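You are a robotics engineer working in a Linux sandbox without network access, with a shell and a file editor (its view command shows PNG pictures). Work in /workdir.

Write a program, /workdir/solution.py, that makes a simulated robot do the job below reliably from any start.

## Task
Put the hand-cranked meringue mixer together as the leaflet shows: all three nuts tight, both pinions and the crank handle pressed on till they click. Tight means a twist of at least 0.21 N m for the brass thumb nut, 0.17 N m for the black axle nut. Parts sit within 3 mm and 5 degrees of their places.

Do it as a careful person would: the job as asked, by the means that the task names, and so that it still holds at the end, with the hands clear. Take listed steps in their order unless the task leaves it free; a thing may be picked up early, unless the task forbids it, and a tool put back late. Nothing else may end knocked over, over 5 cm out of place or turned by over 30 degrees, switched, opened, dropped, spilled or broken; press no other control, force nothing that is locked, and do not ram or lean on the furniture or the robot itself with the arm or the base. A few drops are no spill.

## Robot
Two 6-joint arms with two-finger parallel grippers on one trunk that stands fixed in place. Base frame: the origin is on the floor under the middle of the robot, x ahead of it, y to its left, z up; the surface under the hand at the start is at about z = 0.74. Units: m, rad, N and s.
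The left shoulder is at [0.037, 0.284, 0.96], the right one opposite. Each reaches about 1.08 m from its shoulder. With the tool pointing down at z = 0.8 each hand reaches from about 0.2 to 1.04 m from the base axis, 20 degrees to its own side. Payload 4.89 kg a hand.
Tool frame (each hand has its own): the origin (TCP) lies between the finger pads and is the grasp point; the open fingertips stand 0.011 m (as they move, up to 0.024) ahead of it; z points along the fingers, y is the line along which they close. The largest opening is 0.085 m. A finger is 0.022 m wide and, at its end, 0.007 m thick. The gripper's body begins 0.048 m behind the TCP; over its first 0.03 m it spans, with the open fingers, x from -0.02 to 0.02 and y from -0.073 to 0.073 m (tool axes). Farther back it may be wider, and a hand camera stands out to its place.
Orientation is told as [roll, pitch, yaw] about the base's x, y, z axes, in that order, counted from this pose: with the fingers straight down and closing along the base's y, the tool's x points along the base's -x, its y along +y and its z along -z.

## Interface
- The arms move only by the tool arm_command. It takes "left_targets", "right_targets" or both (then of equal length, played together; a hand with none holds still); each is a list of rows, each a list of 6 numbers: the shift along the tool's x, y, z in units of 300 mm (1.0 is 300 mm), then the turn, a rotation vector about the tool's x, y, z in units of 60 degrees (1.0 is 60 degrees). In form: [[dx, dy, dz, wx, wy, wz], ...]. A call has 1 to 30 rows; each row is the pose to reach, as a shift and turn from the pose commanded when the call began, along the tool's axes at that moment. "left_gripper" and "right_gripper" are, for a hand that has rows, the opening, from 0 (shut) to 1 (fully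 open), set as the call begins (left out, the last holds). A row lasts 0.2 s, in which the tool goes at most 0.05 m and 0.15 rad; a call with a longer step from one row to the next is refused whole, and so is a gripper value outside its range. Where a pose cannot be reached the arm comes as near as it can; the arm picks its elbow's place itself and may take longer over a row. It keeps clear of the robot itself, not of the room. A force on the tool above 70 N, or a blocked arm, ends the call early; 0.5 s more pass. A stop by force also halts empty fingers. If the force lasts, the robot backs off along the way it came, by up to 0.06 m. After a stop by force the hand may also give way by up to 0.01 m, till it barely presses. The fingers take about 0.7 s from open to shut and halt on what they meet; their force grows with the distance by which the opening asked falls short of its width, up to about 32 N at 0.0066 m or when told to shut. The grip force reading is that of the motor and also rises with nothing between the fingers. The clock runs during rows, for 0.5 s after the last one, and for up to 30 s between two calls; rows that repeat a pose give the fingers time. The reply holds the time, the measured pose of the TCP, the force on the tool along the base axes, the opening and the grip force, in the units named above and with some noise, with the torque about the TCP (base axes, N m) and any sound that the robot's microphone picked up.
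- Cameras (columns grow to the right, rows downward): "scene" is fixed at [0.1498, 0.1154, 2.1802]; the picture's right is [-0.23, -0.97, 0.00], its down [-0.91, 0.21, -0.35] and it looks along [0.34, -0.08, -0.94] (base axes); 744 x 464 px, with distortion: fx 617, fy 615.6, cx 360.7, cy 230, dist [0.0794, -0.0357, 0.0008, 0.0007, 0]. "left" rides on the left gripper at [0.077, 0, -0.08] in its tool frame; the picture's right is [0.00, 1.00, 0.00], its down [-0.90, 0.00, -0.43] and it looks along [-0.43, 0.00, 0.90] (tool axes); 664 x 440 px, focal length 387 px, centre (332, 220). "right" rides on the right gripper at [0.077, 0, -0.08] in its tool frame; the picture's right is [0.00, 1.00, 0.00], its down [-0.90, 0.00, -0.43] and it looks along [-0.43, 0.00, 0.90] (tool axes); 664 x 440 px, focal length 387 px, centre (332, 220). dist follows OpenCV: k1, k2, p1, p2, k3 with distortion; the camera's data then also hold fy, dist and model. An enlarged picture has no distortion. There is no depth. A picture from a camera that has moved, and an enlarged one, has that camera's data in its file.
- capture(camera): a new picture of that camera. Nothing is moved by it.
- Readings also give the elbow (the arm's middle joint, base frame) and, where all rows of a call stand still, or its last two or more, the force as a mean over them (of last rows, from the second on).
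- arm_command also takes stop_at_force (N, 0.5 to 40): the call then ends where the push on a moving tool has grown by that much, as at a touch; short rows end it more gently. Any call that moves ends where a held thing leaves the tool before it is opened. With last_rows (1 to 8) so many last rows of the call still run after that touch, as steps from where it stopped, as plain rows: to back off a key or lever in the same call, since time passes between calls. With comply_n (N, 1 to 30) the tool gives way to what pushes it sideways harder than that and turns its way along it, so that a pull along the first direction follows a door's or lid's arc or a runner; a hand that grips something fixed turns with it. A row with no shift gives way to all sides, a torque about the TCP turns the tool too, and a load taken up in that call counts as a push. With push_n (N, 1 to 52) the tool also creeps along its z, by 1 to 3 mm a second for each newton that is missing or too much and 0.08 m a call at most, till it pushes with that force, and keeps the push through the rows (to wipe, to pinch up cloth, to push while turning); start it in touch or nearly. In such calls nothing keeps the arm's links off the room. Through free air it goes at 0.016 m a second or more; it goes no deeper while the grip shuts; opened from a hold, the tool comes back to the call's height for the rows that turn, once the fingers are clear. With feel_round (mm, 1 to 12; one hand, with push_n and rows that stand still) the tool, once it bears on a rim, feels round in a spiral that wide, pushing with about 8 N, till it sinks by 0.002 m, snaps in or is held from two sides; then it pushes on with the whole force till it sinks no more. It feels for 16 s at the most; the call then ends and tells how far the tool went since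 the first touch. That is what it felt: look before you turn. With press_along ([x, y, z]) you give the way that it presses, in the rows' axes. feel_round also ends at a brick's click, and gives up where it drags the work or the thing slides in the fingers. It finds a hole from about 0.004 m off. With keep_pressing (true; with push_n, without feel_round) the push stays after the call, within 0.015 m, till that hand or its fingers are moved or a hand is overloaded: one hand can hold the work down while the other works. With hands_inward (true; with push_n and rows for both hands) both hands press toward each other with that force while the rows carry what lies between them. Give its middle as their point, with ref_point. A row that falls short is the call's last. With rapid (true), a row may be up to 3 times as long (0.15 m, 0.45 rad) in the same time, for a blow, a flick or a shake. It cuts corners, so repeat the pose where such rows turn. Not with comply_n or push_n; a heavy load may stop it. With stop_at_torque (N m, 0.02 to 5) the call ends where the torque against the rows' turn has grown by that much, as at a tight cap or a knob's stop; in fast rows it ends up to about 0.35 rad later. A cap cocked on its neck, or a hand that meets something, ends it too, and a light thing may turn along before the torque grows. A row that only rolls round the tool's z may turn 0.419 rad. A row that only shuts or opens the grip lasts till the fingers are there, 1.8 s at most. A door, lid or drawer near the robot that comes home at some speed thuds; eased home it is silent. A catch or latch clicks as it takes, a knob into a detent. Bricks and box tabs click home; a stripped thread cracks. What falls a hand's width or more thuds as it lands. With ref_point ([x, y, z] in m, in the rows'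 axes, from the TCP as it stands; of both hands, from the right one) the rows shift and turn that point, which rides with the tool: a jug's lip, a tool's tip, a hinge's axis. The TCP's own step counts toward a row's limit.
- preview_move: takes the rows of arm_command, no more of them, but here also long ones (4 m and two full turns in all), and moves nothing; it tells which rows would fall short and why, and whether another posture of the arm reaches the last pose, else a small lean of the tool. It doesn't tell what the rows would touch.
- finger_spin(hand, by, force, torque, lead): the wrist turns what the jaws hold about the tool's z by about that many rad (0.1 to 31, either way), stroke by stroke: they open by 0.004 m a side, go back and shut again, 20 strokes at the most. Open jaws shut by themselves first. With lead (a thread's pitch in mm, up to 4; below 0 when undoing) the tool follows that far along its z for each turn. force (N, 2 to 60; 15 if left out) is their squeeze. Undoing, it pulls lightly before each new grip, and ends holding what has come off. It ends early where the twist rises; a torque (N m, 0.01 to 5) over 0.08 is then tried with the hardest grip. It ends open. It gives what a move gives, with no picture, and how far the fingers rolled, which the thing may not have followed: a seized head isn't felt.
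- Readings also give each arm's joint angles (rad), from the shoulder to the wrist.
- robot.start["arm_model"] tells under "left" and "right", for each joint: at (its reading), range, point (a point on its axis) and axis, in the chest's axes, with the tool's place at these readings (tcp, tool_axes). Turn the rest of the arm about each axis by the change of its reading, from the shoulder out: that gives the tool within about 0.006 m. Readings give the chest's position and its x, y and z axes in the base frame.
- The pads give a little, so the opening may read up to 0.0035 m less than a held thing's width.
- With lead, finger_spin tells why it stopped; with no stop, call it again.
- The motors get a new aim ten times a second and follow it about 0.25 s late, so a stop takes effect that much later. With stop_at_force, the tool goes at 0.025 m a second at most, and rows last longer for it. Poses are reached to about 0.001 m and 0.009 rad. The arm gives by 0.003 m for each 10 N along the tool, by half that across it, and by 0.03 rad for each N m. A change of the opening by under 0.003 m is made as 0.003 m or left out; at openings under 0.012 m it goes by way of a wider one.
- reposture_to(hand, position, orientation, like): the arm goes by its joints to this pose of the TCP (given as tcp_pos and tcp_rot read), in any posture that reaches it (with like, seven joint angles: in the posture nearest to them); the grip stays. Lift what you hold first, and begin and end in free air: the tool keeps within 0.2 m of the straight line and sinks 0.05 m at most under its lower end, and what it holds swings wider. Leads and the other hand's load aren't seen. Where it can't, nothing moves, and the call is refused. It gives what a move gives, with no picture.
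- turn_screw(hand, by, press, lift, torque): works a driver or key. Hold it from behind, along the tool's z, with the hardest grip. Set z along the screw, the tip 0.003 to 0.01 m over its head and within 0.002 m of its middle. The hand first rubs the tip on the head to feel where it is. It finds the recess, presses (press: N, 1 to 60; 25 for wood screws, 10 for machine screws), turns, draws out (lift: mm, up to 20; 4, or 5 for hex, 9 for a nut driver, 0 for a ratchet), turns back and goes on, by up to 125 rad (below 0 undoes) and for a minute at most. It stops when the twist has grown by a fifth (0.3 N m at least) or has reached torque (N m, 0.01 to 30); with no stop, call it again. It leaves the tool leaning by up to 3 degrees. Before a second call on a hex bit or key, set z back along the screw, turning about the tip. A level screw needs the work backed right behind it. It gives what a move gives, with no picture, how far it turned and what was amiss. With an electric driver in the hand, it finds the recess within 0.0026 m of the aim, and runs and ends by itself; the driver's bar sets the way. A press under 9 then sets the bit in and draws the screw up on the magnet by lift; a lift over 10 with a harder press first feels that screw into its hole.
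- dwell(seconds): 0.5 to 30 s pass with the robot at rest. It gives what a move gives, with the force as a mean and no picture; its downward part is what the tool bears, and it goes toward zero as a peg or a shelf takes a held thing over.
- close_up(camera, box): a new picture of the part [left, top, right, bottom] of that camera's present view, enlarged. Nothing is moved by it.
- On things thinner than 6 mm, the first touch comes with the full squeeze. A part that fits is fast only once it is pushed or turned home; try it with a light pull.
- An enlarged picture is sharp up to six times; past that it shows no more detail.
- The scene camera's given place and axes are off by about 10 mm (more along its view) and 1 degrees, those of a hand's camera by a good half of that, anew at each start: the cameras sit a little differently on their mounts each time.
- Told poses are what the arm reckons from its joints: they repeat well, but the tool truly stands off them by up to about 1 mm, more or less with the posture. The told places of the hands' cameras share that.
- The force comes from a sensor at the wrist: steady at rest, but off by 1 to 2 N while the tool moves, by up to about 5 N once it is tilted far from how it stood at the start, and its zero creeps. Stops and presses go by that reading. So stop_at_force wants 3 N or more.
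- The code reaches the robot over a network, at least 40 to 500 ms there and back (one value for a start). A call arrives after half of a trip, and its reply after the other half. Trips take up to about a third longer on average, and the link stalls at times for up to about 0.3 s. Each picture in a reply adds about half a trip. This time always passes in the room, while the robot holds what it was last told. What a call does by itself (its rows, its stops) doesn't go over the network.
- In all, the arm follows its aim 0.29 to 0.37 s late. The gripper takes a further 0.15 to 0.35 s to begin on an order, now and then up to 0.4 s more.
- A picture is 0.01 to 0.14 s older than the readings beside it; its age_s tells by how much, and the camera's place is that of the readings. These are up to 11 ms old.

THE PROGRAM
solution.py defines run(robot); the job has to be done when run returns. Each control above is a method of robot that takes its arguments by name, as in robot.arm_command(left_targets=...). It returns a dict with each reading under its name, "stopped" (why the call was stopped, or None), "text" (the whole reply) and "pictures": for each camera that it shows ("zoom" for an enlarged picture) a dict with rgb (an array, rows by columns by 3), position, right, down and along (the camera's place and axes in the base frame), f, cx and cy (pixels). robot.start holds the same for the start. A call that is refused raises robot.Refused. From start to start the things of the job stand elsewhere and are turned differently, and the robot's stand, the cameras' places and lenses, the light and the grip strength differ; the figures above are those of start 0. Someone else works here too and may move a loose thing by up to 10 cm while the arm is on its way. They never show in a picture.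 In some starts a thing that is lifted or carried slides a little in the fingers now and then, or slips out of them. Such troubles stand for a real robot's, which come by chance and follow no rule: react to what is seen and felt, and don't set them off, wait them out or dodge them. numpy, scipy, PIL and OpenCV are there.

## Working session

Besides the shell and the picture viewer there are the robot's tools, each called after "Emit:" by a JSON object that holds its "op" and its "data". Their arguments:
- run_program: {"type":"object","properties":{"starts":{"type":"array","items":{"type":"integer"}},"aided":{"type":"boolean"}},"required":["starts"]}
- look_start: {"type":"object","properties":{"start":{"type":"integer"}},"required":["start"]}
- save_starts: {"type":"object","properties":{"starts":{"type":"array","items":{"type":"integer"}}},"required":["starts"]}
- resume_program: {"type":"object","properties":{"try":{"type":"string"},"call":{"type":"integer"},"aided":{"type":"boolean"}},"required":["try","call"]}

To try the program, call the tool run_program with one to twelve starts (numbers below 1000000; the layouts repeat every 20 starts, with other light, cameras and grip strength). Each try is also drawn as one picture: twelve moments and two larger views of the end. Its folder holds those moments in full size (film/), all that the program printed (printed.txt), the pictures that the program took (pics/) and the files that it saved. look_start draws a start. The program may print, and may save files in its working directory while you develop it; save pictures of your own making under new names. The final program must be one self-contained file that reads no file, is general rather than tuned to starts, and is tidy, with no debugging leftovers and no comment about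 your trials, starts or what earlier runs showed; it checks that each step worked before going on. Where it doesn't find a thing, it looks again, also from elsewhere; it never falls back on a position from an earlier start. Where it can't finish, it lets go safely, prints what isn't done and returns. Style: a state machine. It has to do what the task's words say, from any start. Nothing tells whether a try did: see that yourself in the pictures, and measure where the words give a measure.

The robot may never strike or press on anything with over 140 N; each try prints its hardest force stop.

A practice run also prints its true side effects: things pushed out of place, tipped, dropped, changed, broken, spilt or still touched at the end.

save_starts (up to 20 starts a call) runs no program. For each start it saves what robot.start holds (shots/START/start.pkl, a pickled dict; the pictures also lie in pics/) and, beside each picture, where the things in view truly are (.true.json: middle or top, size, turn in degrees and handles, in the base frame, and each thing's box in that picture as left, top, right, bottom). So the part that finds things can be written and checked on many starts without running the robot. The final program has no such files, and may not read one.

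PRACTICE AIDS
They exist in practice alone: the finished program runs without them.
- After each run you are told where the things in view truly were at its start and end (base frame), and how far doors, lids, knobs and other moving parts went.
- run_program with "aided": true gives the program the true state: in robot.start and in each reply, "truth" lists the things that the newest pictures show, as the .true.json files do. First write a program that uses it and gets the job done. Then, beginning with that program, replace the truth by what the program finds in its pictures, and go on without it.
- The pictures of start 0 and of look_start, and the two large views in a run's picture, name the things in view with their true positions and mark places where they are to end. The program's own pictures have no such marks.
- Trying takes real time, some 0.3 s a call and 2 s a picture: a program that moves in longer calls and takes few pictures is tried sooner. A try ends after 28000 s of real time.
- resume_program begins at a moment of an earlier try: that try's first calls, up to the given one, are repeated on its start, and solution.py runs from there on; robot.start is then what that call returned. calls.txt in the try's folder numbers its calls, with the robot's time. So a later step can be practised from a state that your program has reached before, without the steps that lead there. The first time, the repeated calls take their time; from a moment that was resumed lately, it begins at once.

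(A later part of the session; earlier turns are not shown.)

```bash
cd /workdir && ls dev && wc -l dev/s[0-9]_*.py
```

```text
a.py
b.py
base.py
build.sh
c.py
col.py
dbg.py
ed.py
geo.py
lib.py
mont.py
old1
old2
old3
old4
old5
old6
old7
old8
ov.py
s0_head.py
s1_arm.py
s2_cam.py
s3_shape.py
s4_parts.py
s5_fit.py
s6_find.py
s7_plan.py
s8_job.py
st.py
t_b.py
t_cal.py
t_col.py
t_lib.py
t_m1.py
t_m2.py
t_m3.py
t_old.py
t_res19.py
t_w.py
t_x.py
t_y.py
trace.py
x_cal.py
x_cal2.py
x_cal3.py
x_col.py
x_find.py
x_geo.py
x_hand.py
x_id.py
x_low.py
x_mc.py
x_plan.py
x_stock.py
   114 dev/s0_head.py
   180 dev/s1_arm.py
    94 dev/s2_cam.py
   168 dev/s3_shape.py
    53 dev/s4_parts.py
   153 dev/s5_fit.py
   322 dev/s6_find.py
   575 dev/s7_plan.py
   562 dev/s8_job.py
  2221 total
```

```bash
cd /workdir && ls runs/025_start76 | head -80 && grep -n "" runs/025_start76/log.txt | cut -c1-220 | tail -150
```

```text
calls.txt
film
film.png
log.txt
o001_ref_gear.jpg
o001_ref_gear.pkl
o002_find_handle.jpg
o002_find_handle.pkl
o003_find_handle.jpg
o004_ref_gear.jpg
o004_ref_gear.pkl
o005_find_handle.jpg
o005_find_handle.pkl
o006_find_handle.jpg
o007_ref_gear.jpg
o007_ref_gear.pkl
o008_find_handle.jpg
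o008_find_handle.pkl
o009_find_handle.jpg
o010_ref_handle.jpg
o010_ref_handle.pkl
o011_hand_handle.jpg
o011_hand_handle.pkl
o012_hand_handle.jpg
o012_hand_handle.pkl
o013_ref_gear.jpg
o013_ref_gear.pkl
o014_hand_handle.jpg
o014_hand_handle.pkl
o015_ref_gear.jpg
o015_ref_gear.pkl
o016_hand_handle.jpg
o016_hand_handle.pkl
o017_ref_gear.jpg
o017_ref_gear.pkl
o018_find_handle.jpg
o018_find_handle.pkl
o019_find_handle.jpg
o020_ref_handle.jpg
o020_ref_handle.pkl
o021_hand_handle.jpg
o021_hand_handle.pkl
o022_ref_gear.jpg
o022_ref_gear.pkl
o023_find_handle.jpg
o023_find_handle.pkl
o024_find_handle.jpg
o025_ref_gear.jpg
o025_ref_gear.pkl
o026_find_handle.jpg
o026_find_handle.pkl
o027_find_handle.jpg
o028_ref_gear.jpg
o028_ref_gear.pkl
o029_find_handle.jpg
o029_find_handle.pkl
o030_find_handle.jpg
o031_ref_gear.jpg
o031_ref_gear.pkl
o032_find_handle.jpg
o032_find_handle.pkl
o033_find_handle.jpg
o034_ref_gear.jpg
o034_ref_gear.pkl
o035_find_handle.jpg
o035_find_handle.pkl
o036_find_handle.jpg
o037_ref_gear.jpg
o037_ref_gear.pkl
o038_find_handle.jpg
o038_find_handle.pkl
o039_find_handle.jpg
o040_ref_gear.jpg
o040_ref_gear.pkl
o041_find_handle.jpg
o041_find_handle.pkl
o042_find_handle.jpg
o043_ref_gear.jpg
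o043_ref_gear.pkl
o044_find_handle.jpg
26:    #112 arm_command {'stop_at_force': np.float64(9.642644056330695)} p=[913.3, -258.1, 812.9] F=[0.4, 0.6, -0.9] o=0.0365  
27:    o010_ref_handle s=0.75 c=0.57 n=127 d=[0.1, -0.5, 0.3] r=[-0.1, -0.0, -0.3]
28:    #115 arm_command {'stop_at_force': 5} p=[909.2, -243.8, 771.4] F=[-0.1, 1.0, -0.7] o=0.0365  
29:    o011_hand_handle s=0.84 c=0.35 n=80 d=[0.7, -0.6, -1.0] r=[1.6, -0.0, -1.2] heart=[-13.9, -0.5, 27.1] pitch=63.1 o=0.0223
30:[2019s #118] CARRY handle (13) right
31:    #121 arm_command {'stop_at_force': np.float64(7.026958973227134)} p=[695.2, 18.7, 957.6] F=[0.0, -1.0, -1.5] o=0.0223   load=[0.6, 0.1, 31.0]
32:    o012_hand_handle s=0.86 c=0.71 n=79 d=[0.8, -0.6, -1.1] r=[1.8, 0.2, -1.3] heart=[-13.7, -0.5, 27.0] pitch=62.9 o=0.0223
33:    o013_ref_gear s=0.71 c=0.40 n=155 d=[-0.5, -0.3, 0.0] r=[0.1, 0.1, -1.9]
34:    o014_hand_handle s=0.83 c=0.70 n=79 d=[0.7, -0.7, -1.1] r=[1.8, 0.2, -1.2] heart=[-13.8, -0.5, 27.0] pitch=62.9 o=0.0223
35:    o015_ref_gear s=0.71 c=0.42 n=146 d=[0.2, -0.1, 0.1] r=[-0.0, 0.1, 0.2]
36:Setback: injected.
37:[2033s #126] GIVE_UP handle (13) right
38:Not done: handle.
39:[2036s #127] SET_DOWN handle (13) right
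40:    #129 arm_command {'stop_at_force': np.float64(7.940526575317556)} p=[585.2, -228.8, 827.0] F=[-1.6, -1.4, 0.0] o=0.0223   load=[-114.0, -258.9, -99.6]
41:    o016_hand_handle s=0.97 c=0.26 n=80 d=[0.4, -0.6, -0.5] r=[1.6, 0.1, -1.1] heart=[-14.2, -0.4, 27.6] pitch=63.0 o=0.0223
42:    #132 arm_command {'stop_at_force': 4} p=[585.4, -229.0, 804.8] F=[-1.5, -1.2, 0.4] o=0.0223 stopped in row 6 (right hand): the force on the tool changed by as muc  load=[-114.5, -259.2, -122.3]
43:[2051s #134] PARK handle (13) right
44:[2058s #136] FIND handle (13) left
45:    o017_ref_gear s=0.81 c=0.84 n=392 d=[-0.1, -0.0, 0.5] r=[-0.3, -0.0, 1.6]
46:    o018_find_handle s=0.94 c=0.43 n=242 at=[566.4, -229.3, 776.8] tilt=0 d=[-0.7, 0.2, -1.0]
47:    grasp right pitch=0 lean=0 yaw=0 h=[45.5, 8.5] o=0.0365 cpu=2
48:[2077s #145] PICK handle (13) right
49:    #147 arm_command {'stop_at_force': np.float64(8.698688779716026)} p=[566.8, -229.3, 854.6] F=[-0.1, 0.7, 0.4] o=0.0365  
50:    o020_ref_handle s=0.87 c=0.43 n=118 d=[0.2, -0.2, -0.1] r=[-0.1, 0.2, -0.0]
51:    #150 arm_command {'stop_at_force': 5} p=[566.9, -229.7, 809.8] F=[-0.5, 0.3, 0.4] o=0.0365  
52:    o021_hand_handle s=0.98 c=0.50 n=113 d=[0.4, -0.2, -0.3] r=[-1.1, -0.5, -0.2] heart=[0.8, -0.2, 30.7] pitch=0.4 o=0.0229
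53:Setback: injected.
54:[2094s #153] GIVE_UP handle (13) right
55:Not done: handle.
56:    #154 arm_command {'stop_at_force': 4} p=[566.7, -229.8, 811.7] F=[-0.3, 0.9, 0.3] o=0.0 stopped in row 15 (right hand): the held thing left the tool; the comm  load=[-115.7, -260.0, -121.6]
57:[2101s #156] PARK handle (13) right
58:[2107s #158] FIND handle (13) left
59:    o022_ref_gear s=0.85 c=0.87 n=386 d=[0.3, -0.1, 0.3] r=[0.1, -0.1, 0.0]
60:    o023_find_handle s=0.39 c=0.27 n=367 at=[558.7, -236.6, 765.0] tilt=80 d=[-5.2, -6.9, -15.6]
61:  !! Lost the handle is not where it was
62:Setback: the handle is not where it was.
63:[2127s #167] RECOVER handle (13) right
64:[2130s #168] SURVEY handle (13) right
65:    table 0.7393 [[0.2, -0.72], [1.03, 0.77]] [[-0.1, 0.1, -0.1], [-0.0, -0.1, -0.3]] stand [604.4, 30.3, 739.3] -0.1 [('handle', [521.2, -231.5])]
66:[2201s #209] FIND handle (13) left
67:    o025_ref_gear s=0.85 c=0.87 n=385 d=[0.2, 0.1, 0.1] r=[-0.1, 0.1, -0.2]
68:    o026_find_handle s=0.93 c=0.73 n=302 at=[522.7, -231.8, 756.9] tilt=105 d=[-0.3, -0.1, 0.7]
69:    grasp right pitch=63 lean=42 yaw=-7 h=[45.5, 3.0] o=0.0365 cpu=15
70:[2223s #218] PICK handle (13) right
71:  !! Trouble no clear way for the right hand to [ 0.462 -0.224  0.801]
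72:Setback: no clear way for the right hand to [ 0.462 -0.224  0.801].
73:[2240s #219] RECOVER handle (13) right
74:[2244s #220] FIND handle (13) right
75:    o028_ref_gear s=0.81 c=0.83 n=372 d=[-0.1, -1.1, -0.2] r=[0.2, 0.4, -0.0]
76:    o029_find_handle s=0.92 c=0.72 n=302 at=[522.8, -232.0, 756.7] tilt=105 d=[0.1, -0.2, -0.2]
77:    grasp right pitch=63 lean=42 yaw=-7 h=[45.5, 3.0] o=0.0365 cpu=15
78:[2260s #228] PICK handle (13) right
79:  !! Trouble no clear way for the right hand to [ 0.462 -0.225  0.801]
80:Setback: no clear way for the right hand to [ 0.462 -0.225  0.801].
81:[2276s #229] RECOVER handle (13) right
82:[2281s #230] FIND handle (13) right
83:    o031_ref_gear s=0.84 c=0.87 n=398 d=[-0.2, -0.5, -0.2] r=[-0.3, -0.1, 0.1]
84:    o032_find_handle s=0.93 c=0.72 n=302 at=[522.9, -232.0, 756.5] tilt=105 d=[0.1, 0.0, -0.2]
85:    grasp right pitch=63 lean=42 yaw=-7 h=[45.5, 3.0] o=0.0365 cpu=12
86:[2297s #238] PICK handle (13) right
87:  !! Trouble no clear way for the right hand to [ 0.462 -0.225  0.801]
88:Setback: no clear way for the right hand to [ 0.462 -0.225  0.801].
89:[2310s #239] RECOVER handle (13) right
90:[2315s #240] FIND handle (13) right
91:    o034_ref_gear s=0.82 c=0.84 n=371 d=[0.2, 0.7, -0.2] r=[0.3, 0.1, -0.1]
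92:    o035_find_handle s=0.91 c=0.73 n=302 at=[522.7, -232.0, 756.8] tilt=105 d=[-0.2, -0.1, 0.3]
93:    grasp right pitch=63 lean=42 yaw=-7 h=[45.5, 3.0] o=0.0365 cpu=15
94:[2331s #248] PICK handle (13) right
95:  !! Trouble no clear way for the right hand to [ 0.462 -0.225  0.801]
96:Setback: no clear way for the right hand to [ 0.462 -0.225  0.801].
97:[2347s #249] RECOVER handle (13) right
98:[2352s #250] FIND handle (13) right
99:    o037_ref_gear s=0.85 c=0.87 n=394 d=[-0.1, -0.6, -0.2] r=[-0.3, -0.1, 0.1]
100:    o038_find_handle s=0.94 c=0.70 n=302 at=[522.9, -231.9, 756.9] tilt=105 d=[0.2, 0.1, 0.0]
101:  !! Trouble the handle has been taken up several times to no avail
102:Setback: the handle has been taken up several times to no avail.
103:[2368s #258] RECOVER handle (13) right
104:[2371s #259] FIND handle (13) right
105:    o040_ref_gear s=0.82 c=0.85 n=387 d=[0.0, 0.7, -0.1] r=[0.2, 0.1, -0.1]
106:    o041_find_handle s=0.93 c=0.73 n=302 at=[522.9, -232.0, 756.6] tilt=105 d=[0.0, -0.1, -0.3]
107:    grasp right pitch=63 lean=42 yaw=-7 h=[45.5, 3.0] o=0.0305 cpu=13
108:[2386s #267] PICK handle (13) right
109:  !! Trouble no clear way for the right hand to [ 0.462 -0.225  0.801]
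110:Setback: no clear way for the right hand to [ 0.462 -0.225  0.801].
111:[2400s #268] RECOVER handle (13) right
112:[2405s #269] FIND handle (13) right
113:    o043_ref_gear s=0.85 c=0.87 n=396 d=[-0.2, -0.8, -0.0] r=[-0.2, -0.1, 0.1]
114:    o044_find_handle s=0.93 c=0.73 n=302 at=[522.7, -232.0, 757.0] tilt=105 d=[-0.2, 0.1, 0.4]
115:    grasp right pitch=63 lean=42 yaw=-7 h=[45.5, 3.0] o=0.0305 cpu=14
116:[2421s #277] PICK handle (13) right
117:  !! Trouble no clear way for the right hand to [ 0.462 -0.225  0.801]
118:Setback: no clear way for the right hand to [ 0.462 -0.225  0.801].
119:[2436s #278] RECOVER handle (13) right
120:[2441s #279] FIND handle (13) right
121:    o046_ref_gear s=0.82 c=0.85 n=377 d=[0.5, 0.6, -0.0] r=[0.1, 0.1, -0.1]
122:    o047_find_handle s=0.93 c=0.73 n=302 at=[522.7, -232.0, 756.7] tilt=105 d=[-0.1, -0.0, -0.3]
123:    grasp right pitch=63 lean=42 yaw=-7 h=[45.5, 3.0] o=0.0365 cpu=13
124:[2457s #287] PICK handle (13) right
125:  !! Trouble no clear way for the right hand to [ 0.462 -0.225  0.801]
126:Setback: no clear way for the right hand to [ 0.462 -0.225  0.801].
127:[2471s #288] RECOVER handle (13) right
128:[2476s #289] FIND handle (13) right
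129:    o049_ref_gear s=0.85 c=0.88 n=394 d=[-0.3, -0.3, 0.0] r=[-0.1, -0.1, 0.1]
130:    o050_find_handle s=0.93 c=0.71 n=302 at=[522.9, -232.0, 756.6] tilt=105 d=[0.2, -0.0, -0.0]
131:    grasp right pitch=63 lean=42 yaw=-7 h=[45.5, 3.0] o=0.0365 cpu=13
132:[2492s #297] PICK handle (13) right
133:  !! Trouble no clear way for the right hand to [ 0.462 -0.225  0.801]
134:Setback: no clear way for the right hand to [ 0.462 -0.225  0.801].
135:[2506s #298] RECOVER handle (13) right
136:[2511s #299] FIND handle (13) right
137:    o052_ref_gear s=0.82 c=0.84 n=379 d=[0.1, 0.1, -0.0] r=[0.0, 0.1, -0.1]
138:    o053_find_handle s=0.92 c=0.70 n=302 at=[522.8, -231.9, 757.1] tilt=105 d=[-0.1, 0.1, 0.4]
139:  !! Trouble the handle has been taken up several times to no avail
140:Setback: the handle has been taken up several times to no avail.
141:[2526s #307] RECOVER handle (13) right
142:[2529s #308] FIND handle (13) right
143:    o055_ref_gear s=0.85 c=0.88 n=396 d=[-0.2, -0.4, -0.0] r=[-0.1, -0.1, 0.1]
144:    o056_find_handle s=0.91 c=0.71 n=302 at=[522.5, -232.1, 757.2] tilt=105 d=[-0.2, -0.1, 0.1]
145:    grasp right pitch=63 lean=42 yaw=-7 h=[45.5, 3.0] o=0.0365 cpu=14
146:[2544s #316] PICK handle (13) right
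147:  !! Trouble no clear way for the right hand to [ 0.462 -0.225  0.802]
148:Setback: no clear way for the right hand to [ 0.462 -0.225  0.802].
149:[2559s #317] RECOVER handle (13) right
150:[2564s #318] FIND handle (13) right
151:    o058_ref_gear s=0.82 c=0.85 n=380 d=[-0.0, 0.5, -0.0] r=[0.1, 0.1, -0.1]
152:    o059_find_handle s=0.93 c=0.73 n=302 at=[522.9, -231.9, 756.8] tilt=105 d=[0.3, 0.2, -0.4]
153:    grasp right pitch=63 lean=42 yaw=-7 h=[45.5, 3.0] o=0.0365 cpu=15
154:[2580s #326] PICK handle (13) right
155:  !! Trouble no clear way for the right hand to [ 0.462 -0.225  0.801]
156:Setback: no clear way for the right hand to [ 0.462 -0.225  0.801].
157:[2596s #327] RECOVER handle (13) right
158:[2601s #328] FIND handle (13) right
159:    o061_ref_gear s=0.85 c=0.87 n=399 d=[0.3, -0.5, 0.0] r=[-0.1, -0.1, 0.1]
160:    o062_find_handle s=0.93 c=0.73 n=302 at=[522.9, -232.0, 756.4] tilt=105 d=[0.1, -0.1, -0.4]
161:    grasp right pitch=63 lean=42 yaw=-7 h=[45.5, 3.0] o=0.0365 cpu=14
162:[2616s #336] PICK handle (13) right
163:  !! Trouble no clear way for the right hand to [ 0.462 -0.225  0.801]
164:Setback: no clear way for the right hand to [ 0.462 -0.225  0.801].
165:[2631s #337] RECOVER handle (13) right
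166:[2636s #338] FIND handle (13) right
167:    o064_ref_gear s=0.84 c=0.85 n=376 d=[-0.0, 0.3, -0.0] r=[0.1, 0.1, -0.1]
168:    o065_find_handle s=0.92 c=0.73 n=302 at=[522.7, -231.8, 757.0] tilt=105 d=[-0.3, 0.2, 0.6]
169:    grasp right pitch=63 lean=42 yaw=-7 h=[45.5, 3.0] o=0.0365 cpu=12
170:[2652s #346] PICK handle (13) right
171:  !! Trouble no clear way for the right hand to [ 0.462 -0.225  0.801]
172:Setback: no clear way for the right hand to [ 0.462 -0.225  0.801].
173:[2665s #347] GIVE_UP handle (13) right
174:Not done: handle.
175:[2670s #348] PARK handle (13) right
```

```bash
cd /workdir && cat dev/s0_head.py dev/s1_arm.py
```

```text
"""Assembles the hand-cranked meringue mixer in the order of its leaflet."""
import itertools
from contextlib import suppress
from dataclasses import dataclass
from enum import Enum, auto

import cv2
import numpy as np
from scipy import ndimage, sparse
from scipy.optimize import least_squares
from scipy.sparse.csgraph import dijkstra
from scipy.spatial.transform import Rotation, Slerp

MM = 0.001
X, Y, Z = np.eye(3)
TOOL_DOWN = np.diag([-1.0, 1.0, -1.0])


class Trouble(Exception):
    """A step did not work out; the state machine looks again and retries."""


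class Lost(Trouble):
    """A thing is not where it was thought to be; the whole table has to be looked over."""


class Askew(Trouble):
    """The part in the fingers lies in an unknown way; it has to be set down and taken anew."""


SETBACKS = (Trouble, cv2.error, ValueError)


# ---------------------------------------------------------------- geometry

def unit(v):
    v = np.asarray(v, float)
    return v / np.maximum(np.linalg.norm(v, axis=-1, keepdims=True), 1e-12)


def norm(v):
    return np.linalg.norm(v, axis=-1)


def turn(rotvec):
    return Rotation.from_rotvec(rotvec).as_matrix()


def rotvec(matrix):
    return Rotation.from_matrix(matrix).as_rotvec()


def wrap(angle, period=2 * np.pi):
    return (angle + period / 2) % period - period / 2


def angle_between(a, b):
    return float(np.arccos(np.clip(unit(a) @ unit(b), -1, 1)))


def swing(a, b):
    """The shortest rotation that takes direction a to direction b."""
    axis = np.cross(a, b)
    if norm(axis) < 1e-9:
        axis = np.cross(a, X if abs(a[0]) < 0.9 else Y)
    return turn(unit(axis) * angle_between(a, b))


def heading(v):
    return float(np.arctan2(v[1], v[0]))


def level(angle):
    return np.array([np.cos(angle), np.sin(angle), 0.0])


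def tool_axes(yaw=0.0, lean=0.0):
    """Fingers down, turned by yaw; a positive lean raises the camera's side."""
    return turn(Z * yaw) @ turn(Y * lean) @ TOOL_DOWN


class Pose:
    """A rigid placement: position p and axes R."""

    def __init__(self, p=(0, 0, 0), R=np.eye(3)):
        self.p, self.R = np.array(p, float), np.array(R, float)

    def __matmul__(self, other):
        return Pose(self.p + self.R @ other.p, self.R @ other.R)

    def __call__(self, points):
        return np.asarray(points, float) @ self.R.T + self.p

    @property
    def inv(self):
        return Pose(-self.R.T @ self.p, self.R.T)

    @property
    def axis(self):
        return self.R[:, 2]

    def shifted(self, by):
        return Pose(self.p + by, self.R)

    def spun(self, angle):
        return Pose(self.p, self.R @ turn(Z * angle))

    def turned_about(self, point, R):
        return Pose(point + R @ (self.p - point), R @ self.R)

    def nudged(self, step):
        """Shifted by step[:3] and turned about its own origin by step[3:]."""
        return Pose(self.p + step[:3], turn(step[3:]) @ self.R)


# ---------------------------------------------------------------- arms

CAMERA_ON_TOOL = Pose([0.077, 0, -0.08],
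                      np.array([[0, 1, 0], [-0.9032, 0, -0.4292], [-0.4292, 0, 0.9032]]).T)
FULL_OPENING = 0.085


class Linkage:
    """Closed-form inverse kinematics of one arm, in the posture it starts in."""

    def __init__(self, model, chest):
        points, axes = chest(model["point"]), np.array(model["axis"]) @ chest.R.T
        tool = Pose(chest(model["tcp"]), chest.R @ np.array(model["tool_axes"]).T)
        side = unit(axes[1])
        self.base = points[0]
        self.hand_length = float((tool.p - points[5]) @ tool.axis)
        wrist = tool.p - tool.axis * self.hand_length
        self.offsets = [float((q - self.base) @ side) for q in (points[1], points[3], points[4], wrist)]
        self.upper = float(norm(np.cross(points[3] - points[1], side)))
        self.fore = float(norm(np.cross(points[4] - points[3], side)))
        forward = unit(np.cross(tool.axis, side))
        self.wrist_length = float((wrist - points[5]) @ forward)
        self.roll_limit = model["range"][6][1]
        self.roll_sign = float(np.sign(axes[6] @ tool.axis))
        self.roll_zero = model["at"][6] - self.roll_sign * self._roll(tool, forward)

    @staticmethod
    def _roll(tool, forward):
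        return np.arctan2(forward @ tool.R[:, 1], -forward @ tool.R[:, 0])

    def solve(self, tool, slack=0.0):
        """The last joint's angle and the corners of the arm, or None with less reach to spare than the slack."""
        wrist = tool.p - tool.axis * self.hand_length
        span = norm((wrist - self.base)[:2])
        if span < abs(self.offsets[3]) + 0.09 + slack:
            return None
        ahead = level(heading(wrist - self.base) - np.arcsin(self.offsets[3] / span))
        side = np.cross(Z, ahead)
        forward = np.cross(tool.axis, side)
        if norm(forward) < 0.3 + 2 * slack:
            return None
        forward = unit(forward)
        knuckle = wrist - forward * self.wrist_length
        u, w = (knuckle - self.base) @ ahead, knuckle[2] - self.base[2]
        reach = np.hypot(u, w)
        if not 0.2 + slack < reach < self.upper + self.fore - 0.008 - slack:
            return None
        rise = np.arctan2(w, u) + np.arccos((self.upper ** 2 + reach ** 2 - self.fore ** 2) / (2 * self.upper * reach))
        elbow = self.base + self.upper * (ahead * np.cos(rise) + Z * np.sin(rise)) + side * self.offsets[1]
        forearm_end = knuckle + side * (self.offsets[2] - self.offsets[3])
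        roll = wrap(self.roll_zero + self.roll_sign * self._roll(tool, forward))
        return roll, (elbow, forearm_end, knuckle, wrist, side, forward)


class Hand:
    """One arm with its gripper and camera; load is the part that it holds, posed in the tool's axes."""

    def __init__(self, robot, name, readings):
        self.robot, self.name, self.readings = robot, name, readings
        self.side = 1 if name == "left" else -1
        chest = Pose(readings["chest position"], np.array(readings["chest axes"]).T)
        self.linkage = Linkage(robot.start["arm_model"][name], chest)
        self.told_mount, self.mount, self.bias, self.tone = CAMERA_ON_TOOL, CAMERA_ON_TOOL, np.zeros(3), None
        picture = robot.start["pictures"][name]
        self.picture_size, self.focal = np.array(picture["rgb"].shape[1::-1]), float(picture["f"])
        self.load, self.taken, self.snaps = None, None, 0

    def read(self, key):
        return np.array(self.readings[f"{self.name}_{key}"], float)

    @property
    def pose(self):
        """The tool's pose, in the same terms as the places that its camera is told to be at."""
        return Pose(self.read("tcp_pos") + self.bias,
                    Rotation.from_euler("xyz", self.read("tcp_rot")).as_matrix() @ TOOL_DOWN)

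    @property
    def opening(self):
        return float(self.read("opening"))

    @property
    def carried(self):
        return self.load and Thing(self.load.kind, self.load.shape, self.pose @ self.load.pose)

    def call(self, control, **arguments):
        try:
            reply = getattr(self.robot, control)(**arguments)
        except self.robot.Refused as refusal:
            raise Trouble(f"{control} was refused: {refusal}") from None
        self.readings.update(reply)
        heard = " ".join(line for line in reply["text"].splitlines() if line.startswith("heard"))
        self.snaps += "snap" in heard or "click" in heard
        return reply

    def look(self, point=None, radius=1.0):
        """A view of all that the camera sees, or enlarged to a ball round a point."""
        size, focal = self.picture_size, self.focal
        local = (self.pose @ self.mount).inv(point if point is not None else self.pose.p)
        half = size / size[1] * max(radius * focal / local[2], size[1] / 12)
        if half[1] < 0.45 * size[1]:
            centre = np.clip(size / 2 + focal * local[:2] / local[2], half, size - half)
            box = [int(v) for v in (*(centre - half), *(centre + half))]
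            picture = self.call("close_up", camera=self.name, box=box)["pictures"]["zoom"]
        else:
            picture = self.call("capture", camera=self.name)["pictures"][self.name]
        view = View(picture, self.told_mount, self.mount, self.opening)
        self.bias = view.bias = view.tool.p - self.read("tcp_pos")
        return view

    def calibrate(self, views):
        """Learns where on the tool the camera is told to be, and where it is; gives the points the views share."""
        rows = [np.hstack([np.eye(3), view.tool.R]) for view in views] + [np.diag([0.3] * 3 + [0.1] * 3)]
        biases = np.concatenate([view.bias for view in views] + [np.zeros(6)])
        offset = np.linalg.lstsq(np.vstack(rows), biases, rcond=None)[0][3:]
        self.told_mount, self.bias = self.told_mount.shifted(offset), self.bias - self.pose.R @ offset
        for view in views:
            view.tool = view.tool @ Pose(-offset)
        self.mount, points = find_mount(views)
        for view in views:
            view.mount = self.mount
        self.tone = table_tone(views[-4:])
        return points

    def play(self, poses, opening=None, **options):
        """Runs through the poses, one a row; returns the last reply."""
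        start, reply = self.pose, None
        while poses:
            rows = []
            for pose in poses[:30]:
                step = start.inv @ pose
                spin = rotvec(step.R)
                if rows and norm(spin) > 2.8:
                    break
                rows.append([float(v) for v in (*step.p / 0.3, *spin / np.radians(60))])
            arguments = {f"{self.name}_targets": rows}
            if opening is not None:
                arguments[f"{self.name}_gripper"] = float(np.clip(opening / FULL_OPENING, 0, 1))
            reply = self.call("arm_command", **arguments, **options)
            if reply["stopped"]:
                break
            start, poses = poses[len(rows) - 1], poses[len(rows):]
        return reply

    def line(self, start, goal, step=0.04):
        """Poses along a straight line, rolled the way that the wrist allows; None if out of reach."""
        tilt = rotvec(swing(start.axis, goal.axis)) if angle_between(start.axis, goal.axis) > 1e-6 else np.zeros(3)
        roll = rotvec((turn(tilt) @ start.R).T @ goal.R)[2]
        for spin in (roll, roll - 2 * np.pi * np.sign(roll)):
            count = int(max(norm(goal.p - start.p) / step, np.hypot(spin, norm(tilt)) / min(0.13, step * 8))) + 1
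            poses = [Pose(start.p + (goal.p - start.p) * t, turn(tilt * t) @ start.R).spun(spin * t)
                     for t in np.arange(count + 1) / count]
            solved = [self.linkage.solve(pose, 0.0 if k else -0.007) for k, pose in enumerate(poses)]
            if any(s is None for s in solved):
                return None
            rolls = np.unwrap([s[0] for s in solved])
            if np.all(np.abs(rolls) <= max(self.linkage.roll_limit - 0.04, abs(rolls[0]))):
                return poses[1:]
        return None

    def move(self, goal, step=0.04, rest=2, opening=None, **options):
        poses = self.line(self.pose, goal, step)
        if poses is None:
            raise Trouble(f"the {self.name} hand cannot reach {goal.p.round(3)}")
        return self.play(poses + [goal] * rest, opening, **options)

    def shift(self, by, **options):
        return self.move(self.pose.shifted(by), **options)

    def retreat(self, distance, ways):
        """Moves off along the first of the ways that is within reach, or else up and towards the shoulder."""
        home = unit((self.linkage.base - self.pose.p) * (1, 1, 0))
        for way in (*ways, Z + 0.4 * home, Z - 0.4 * home):
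            if self.line(self.pose, self.pose.shifted(way * distance)):
                return self.shift(way * distance, step=0.012)
        raise Trouble(f"the {self.name} hand cannot draw back")

    def grip(self, opening):
        return self.play([self.pose], opening)
```

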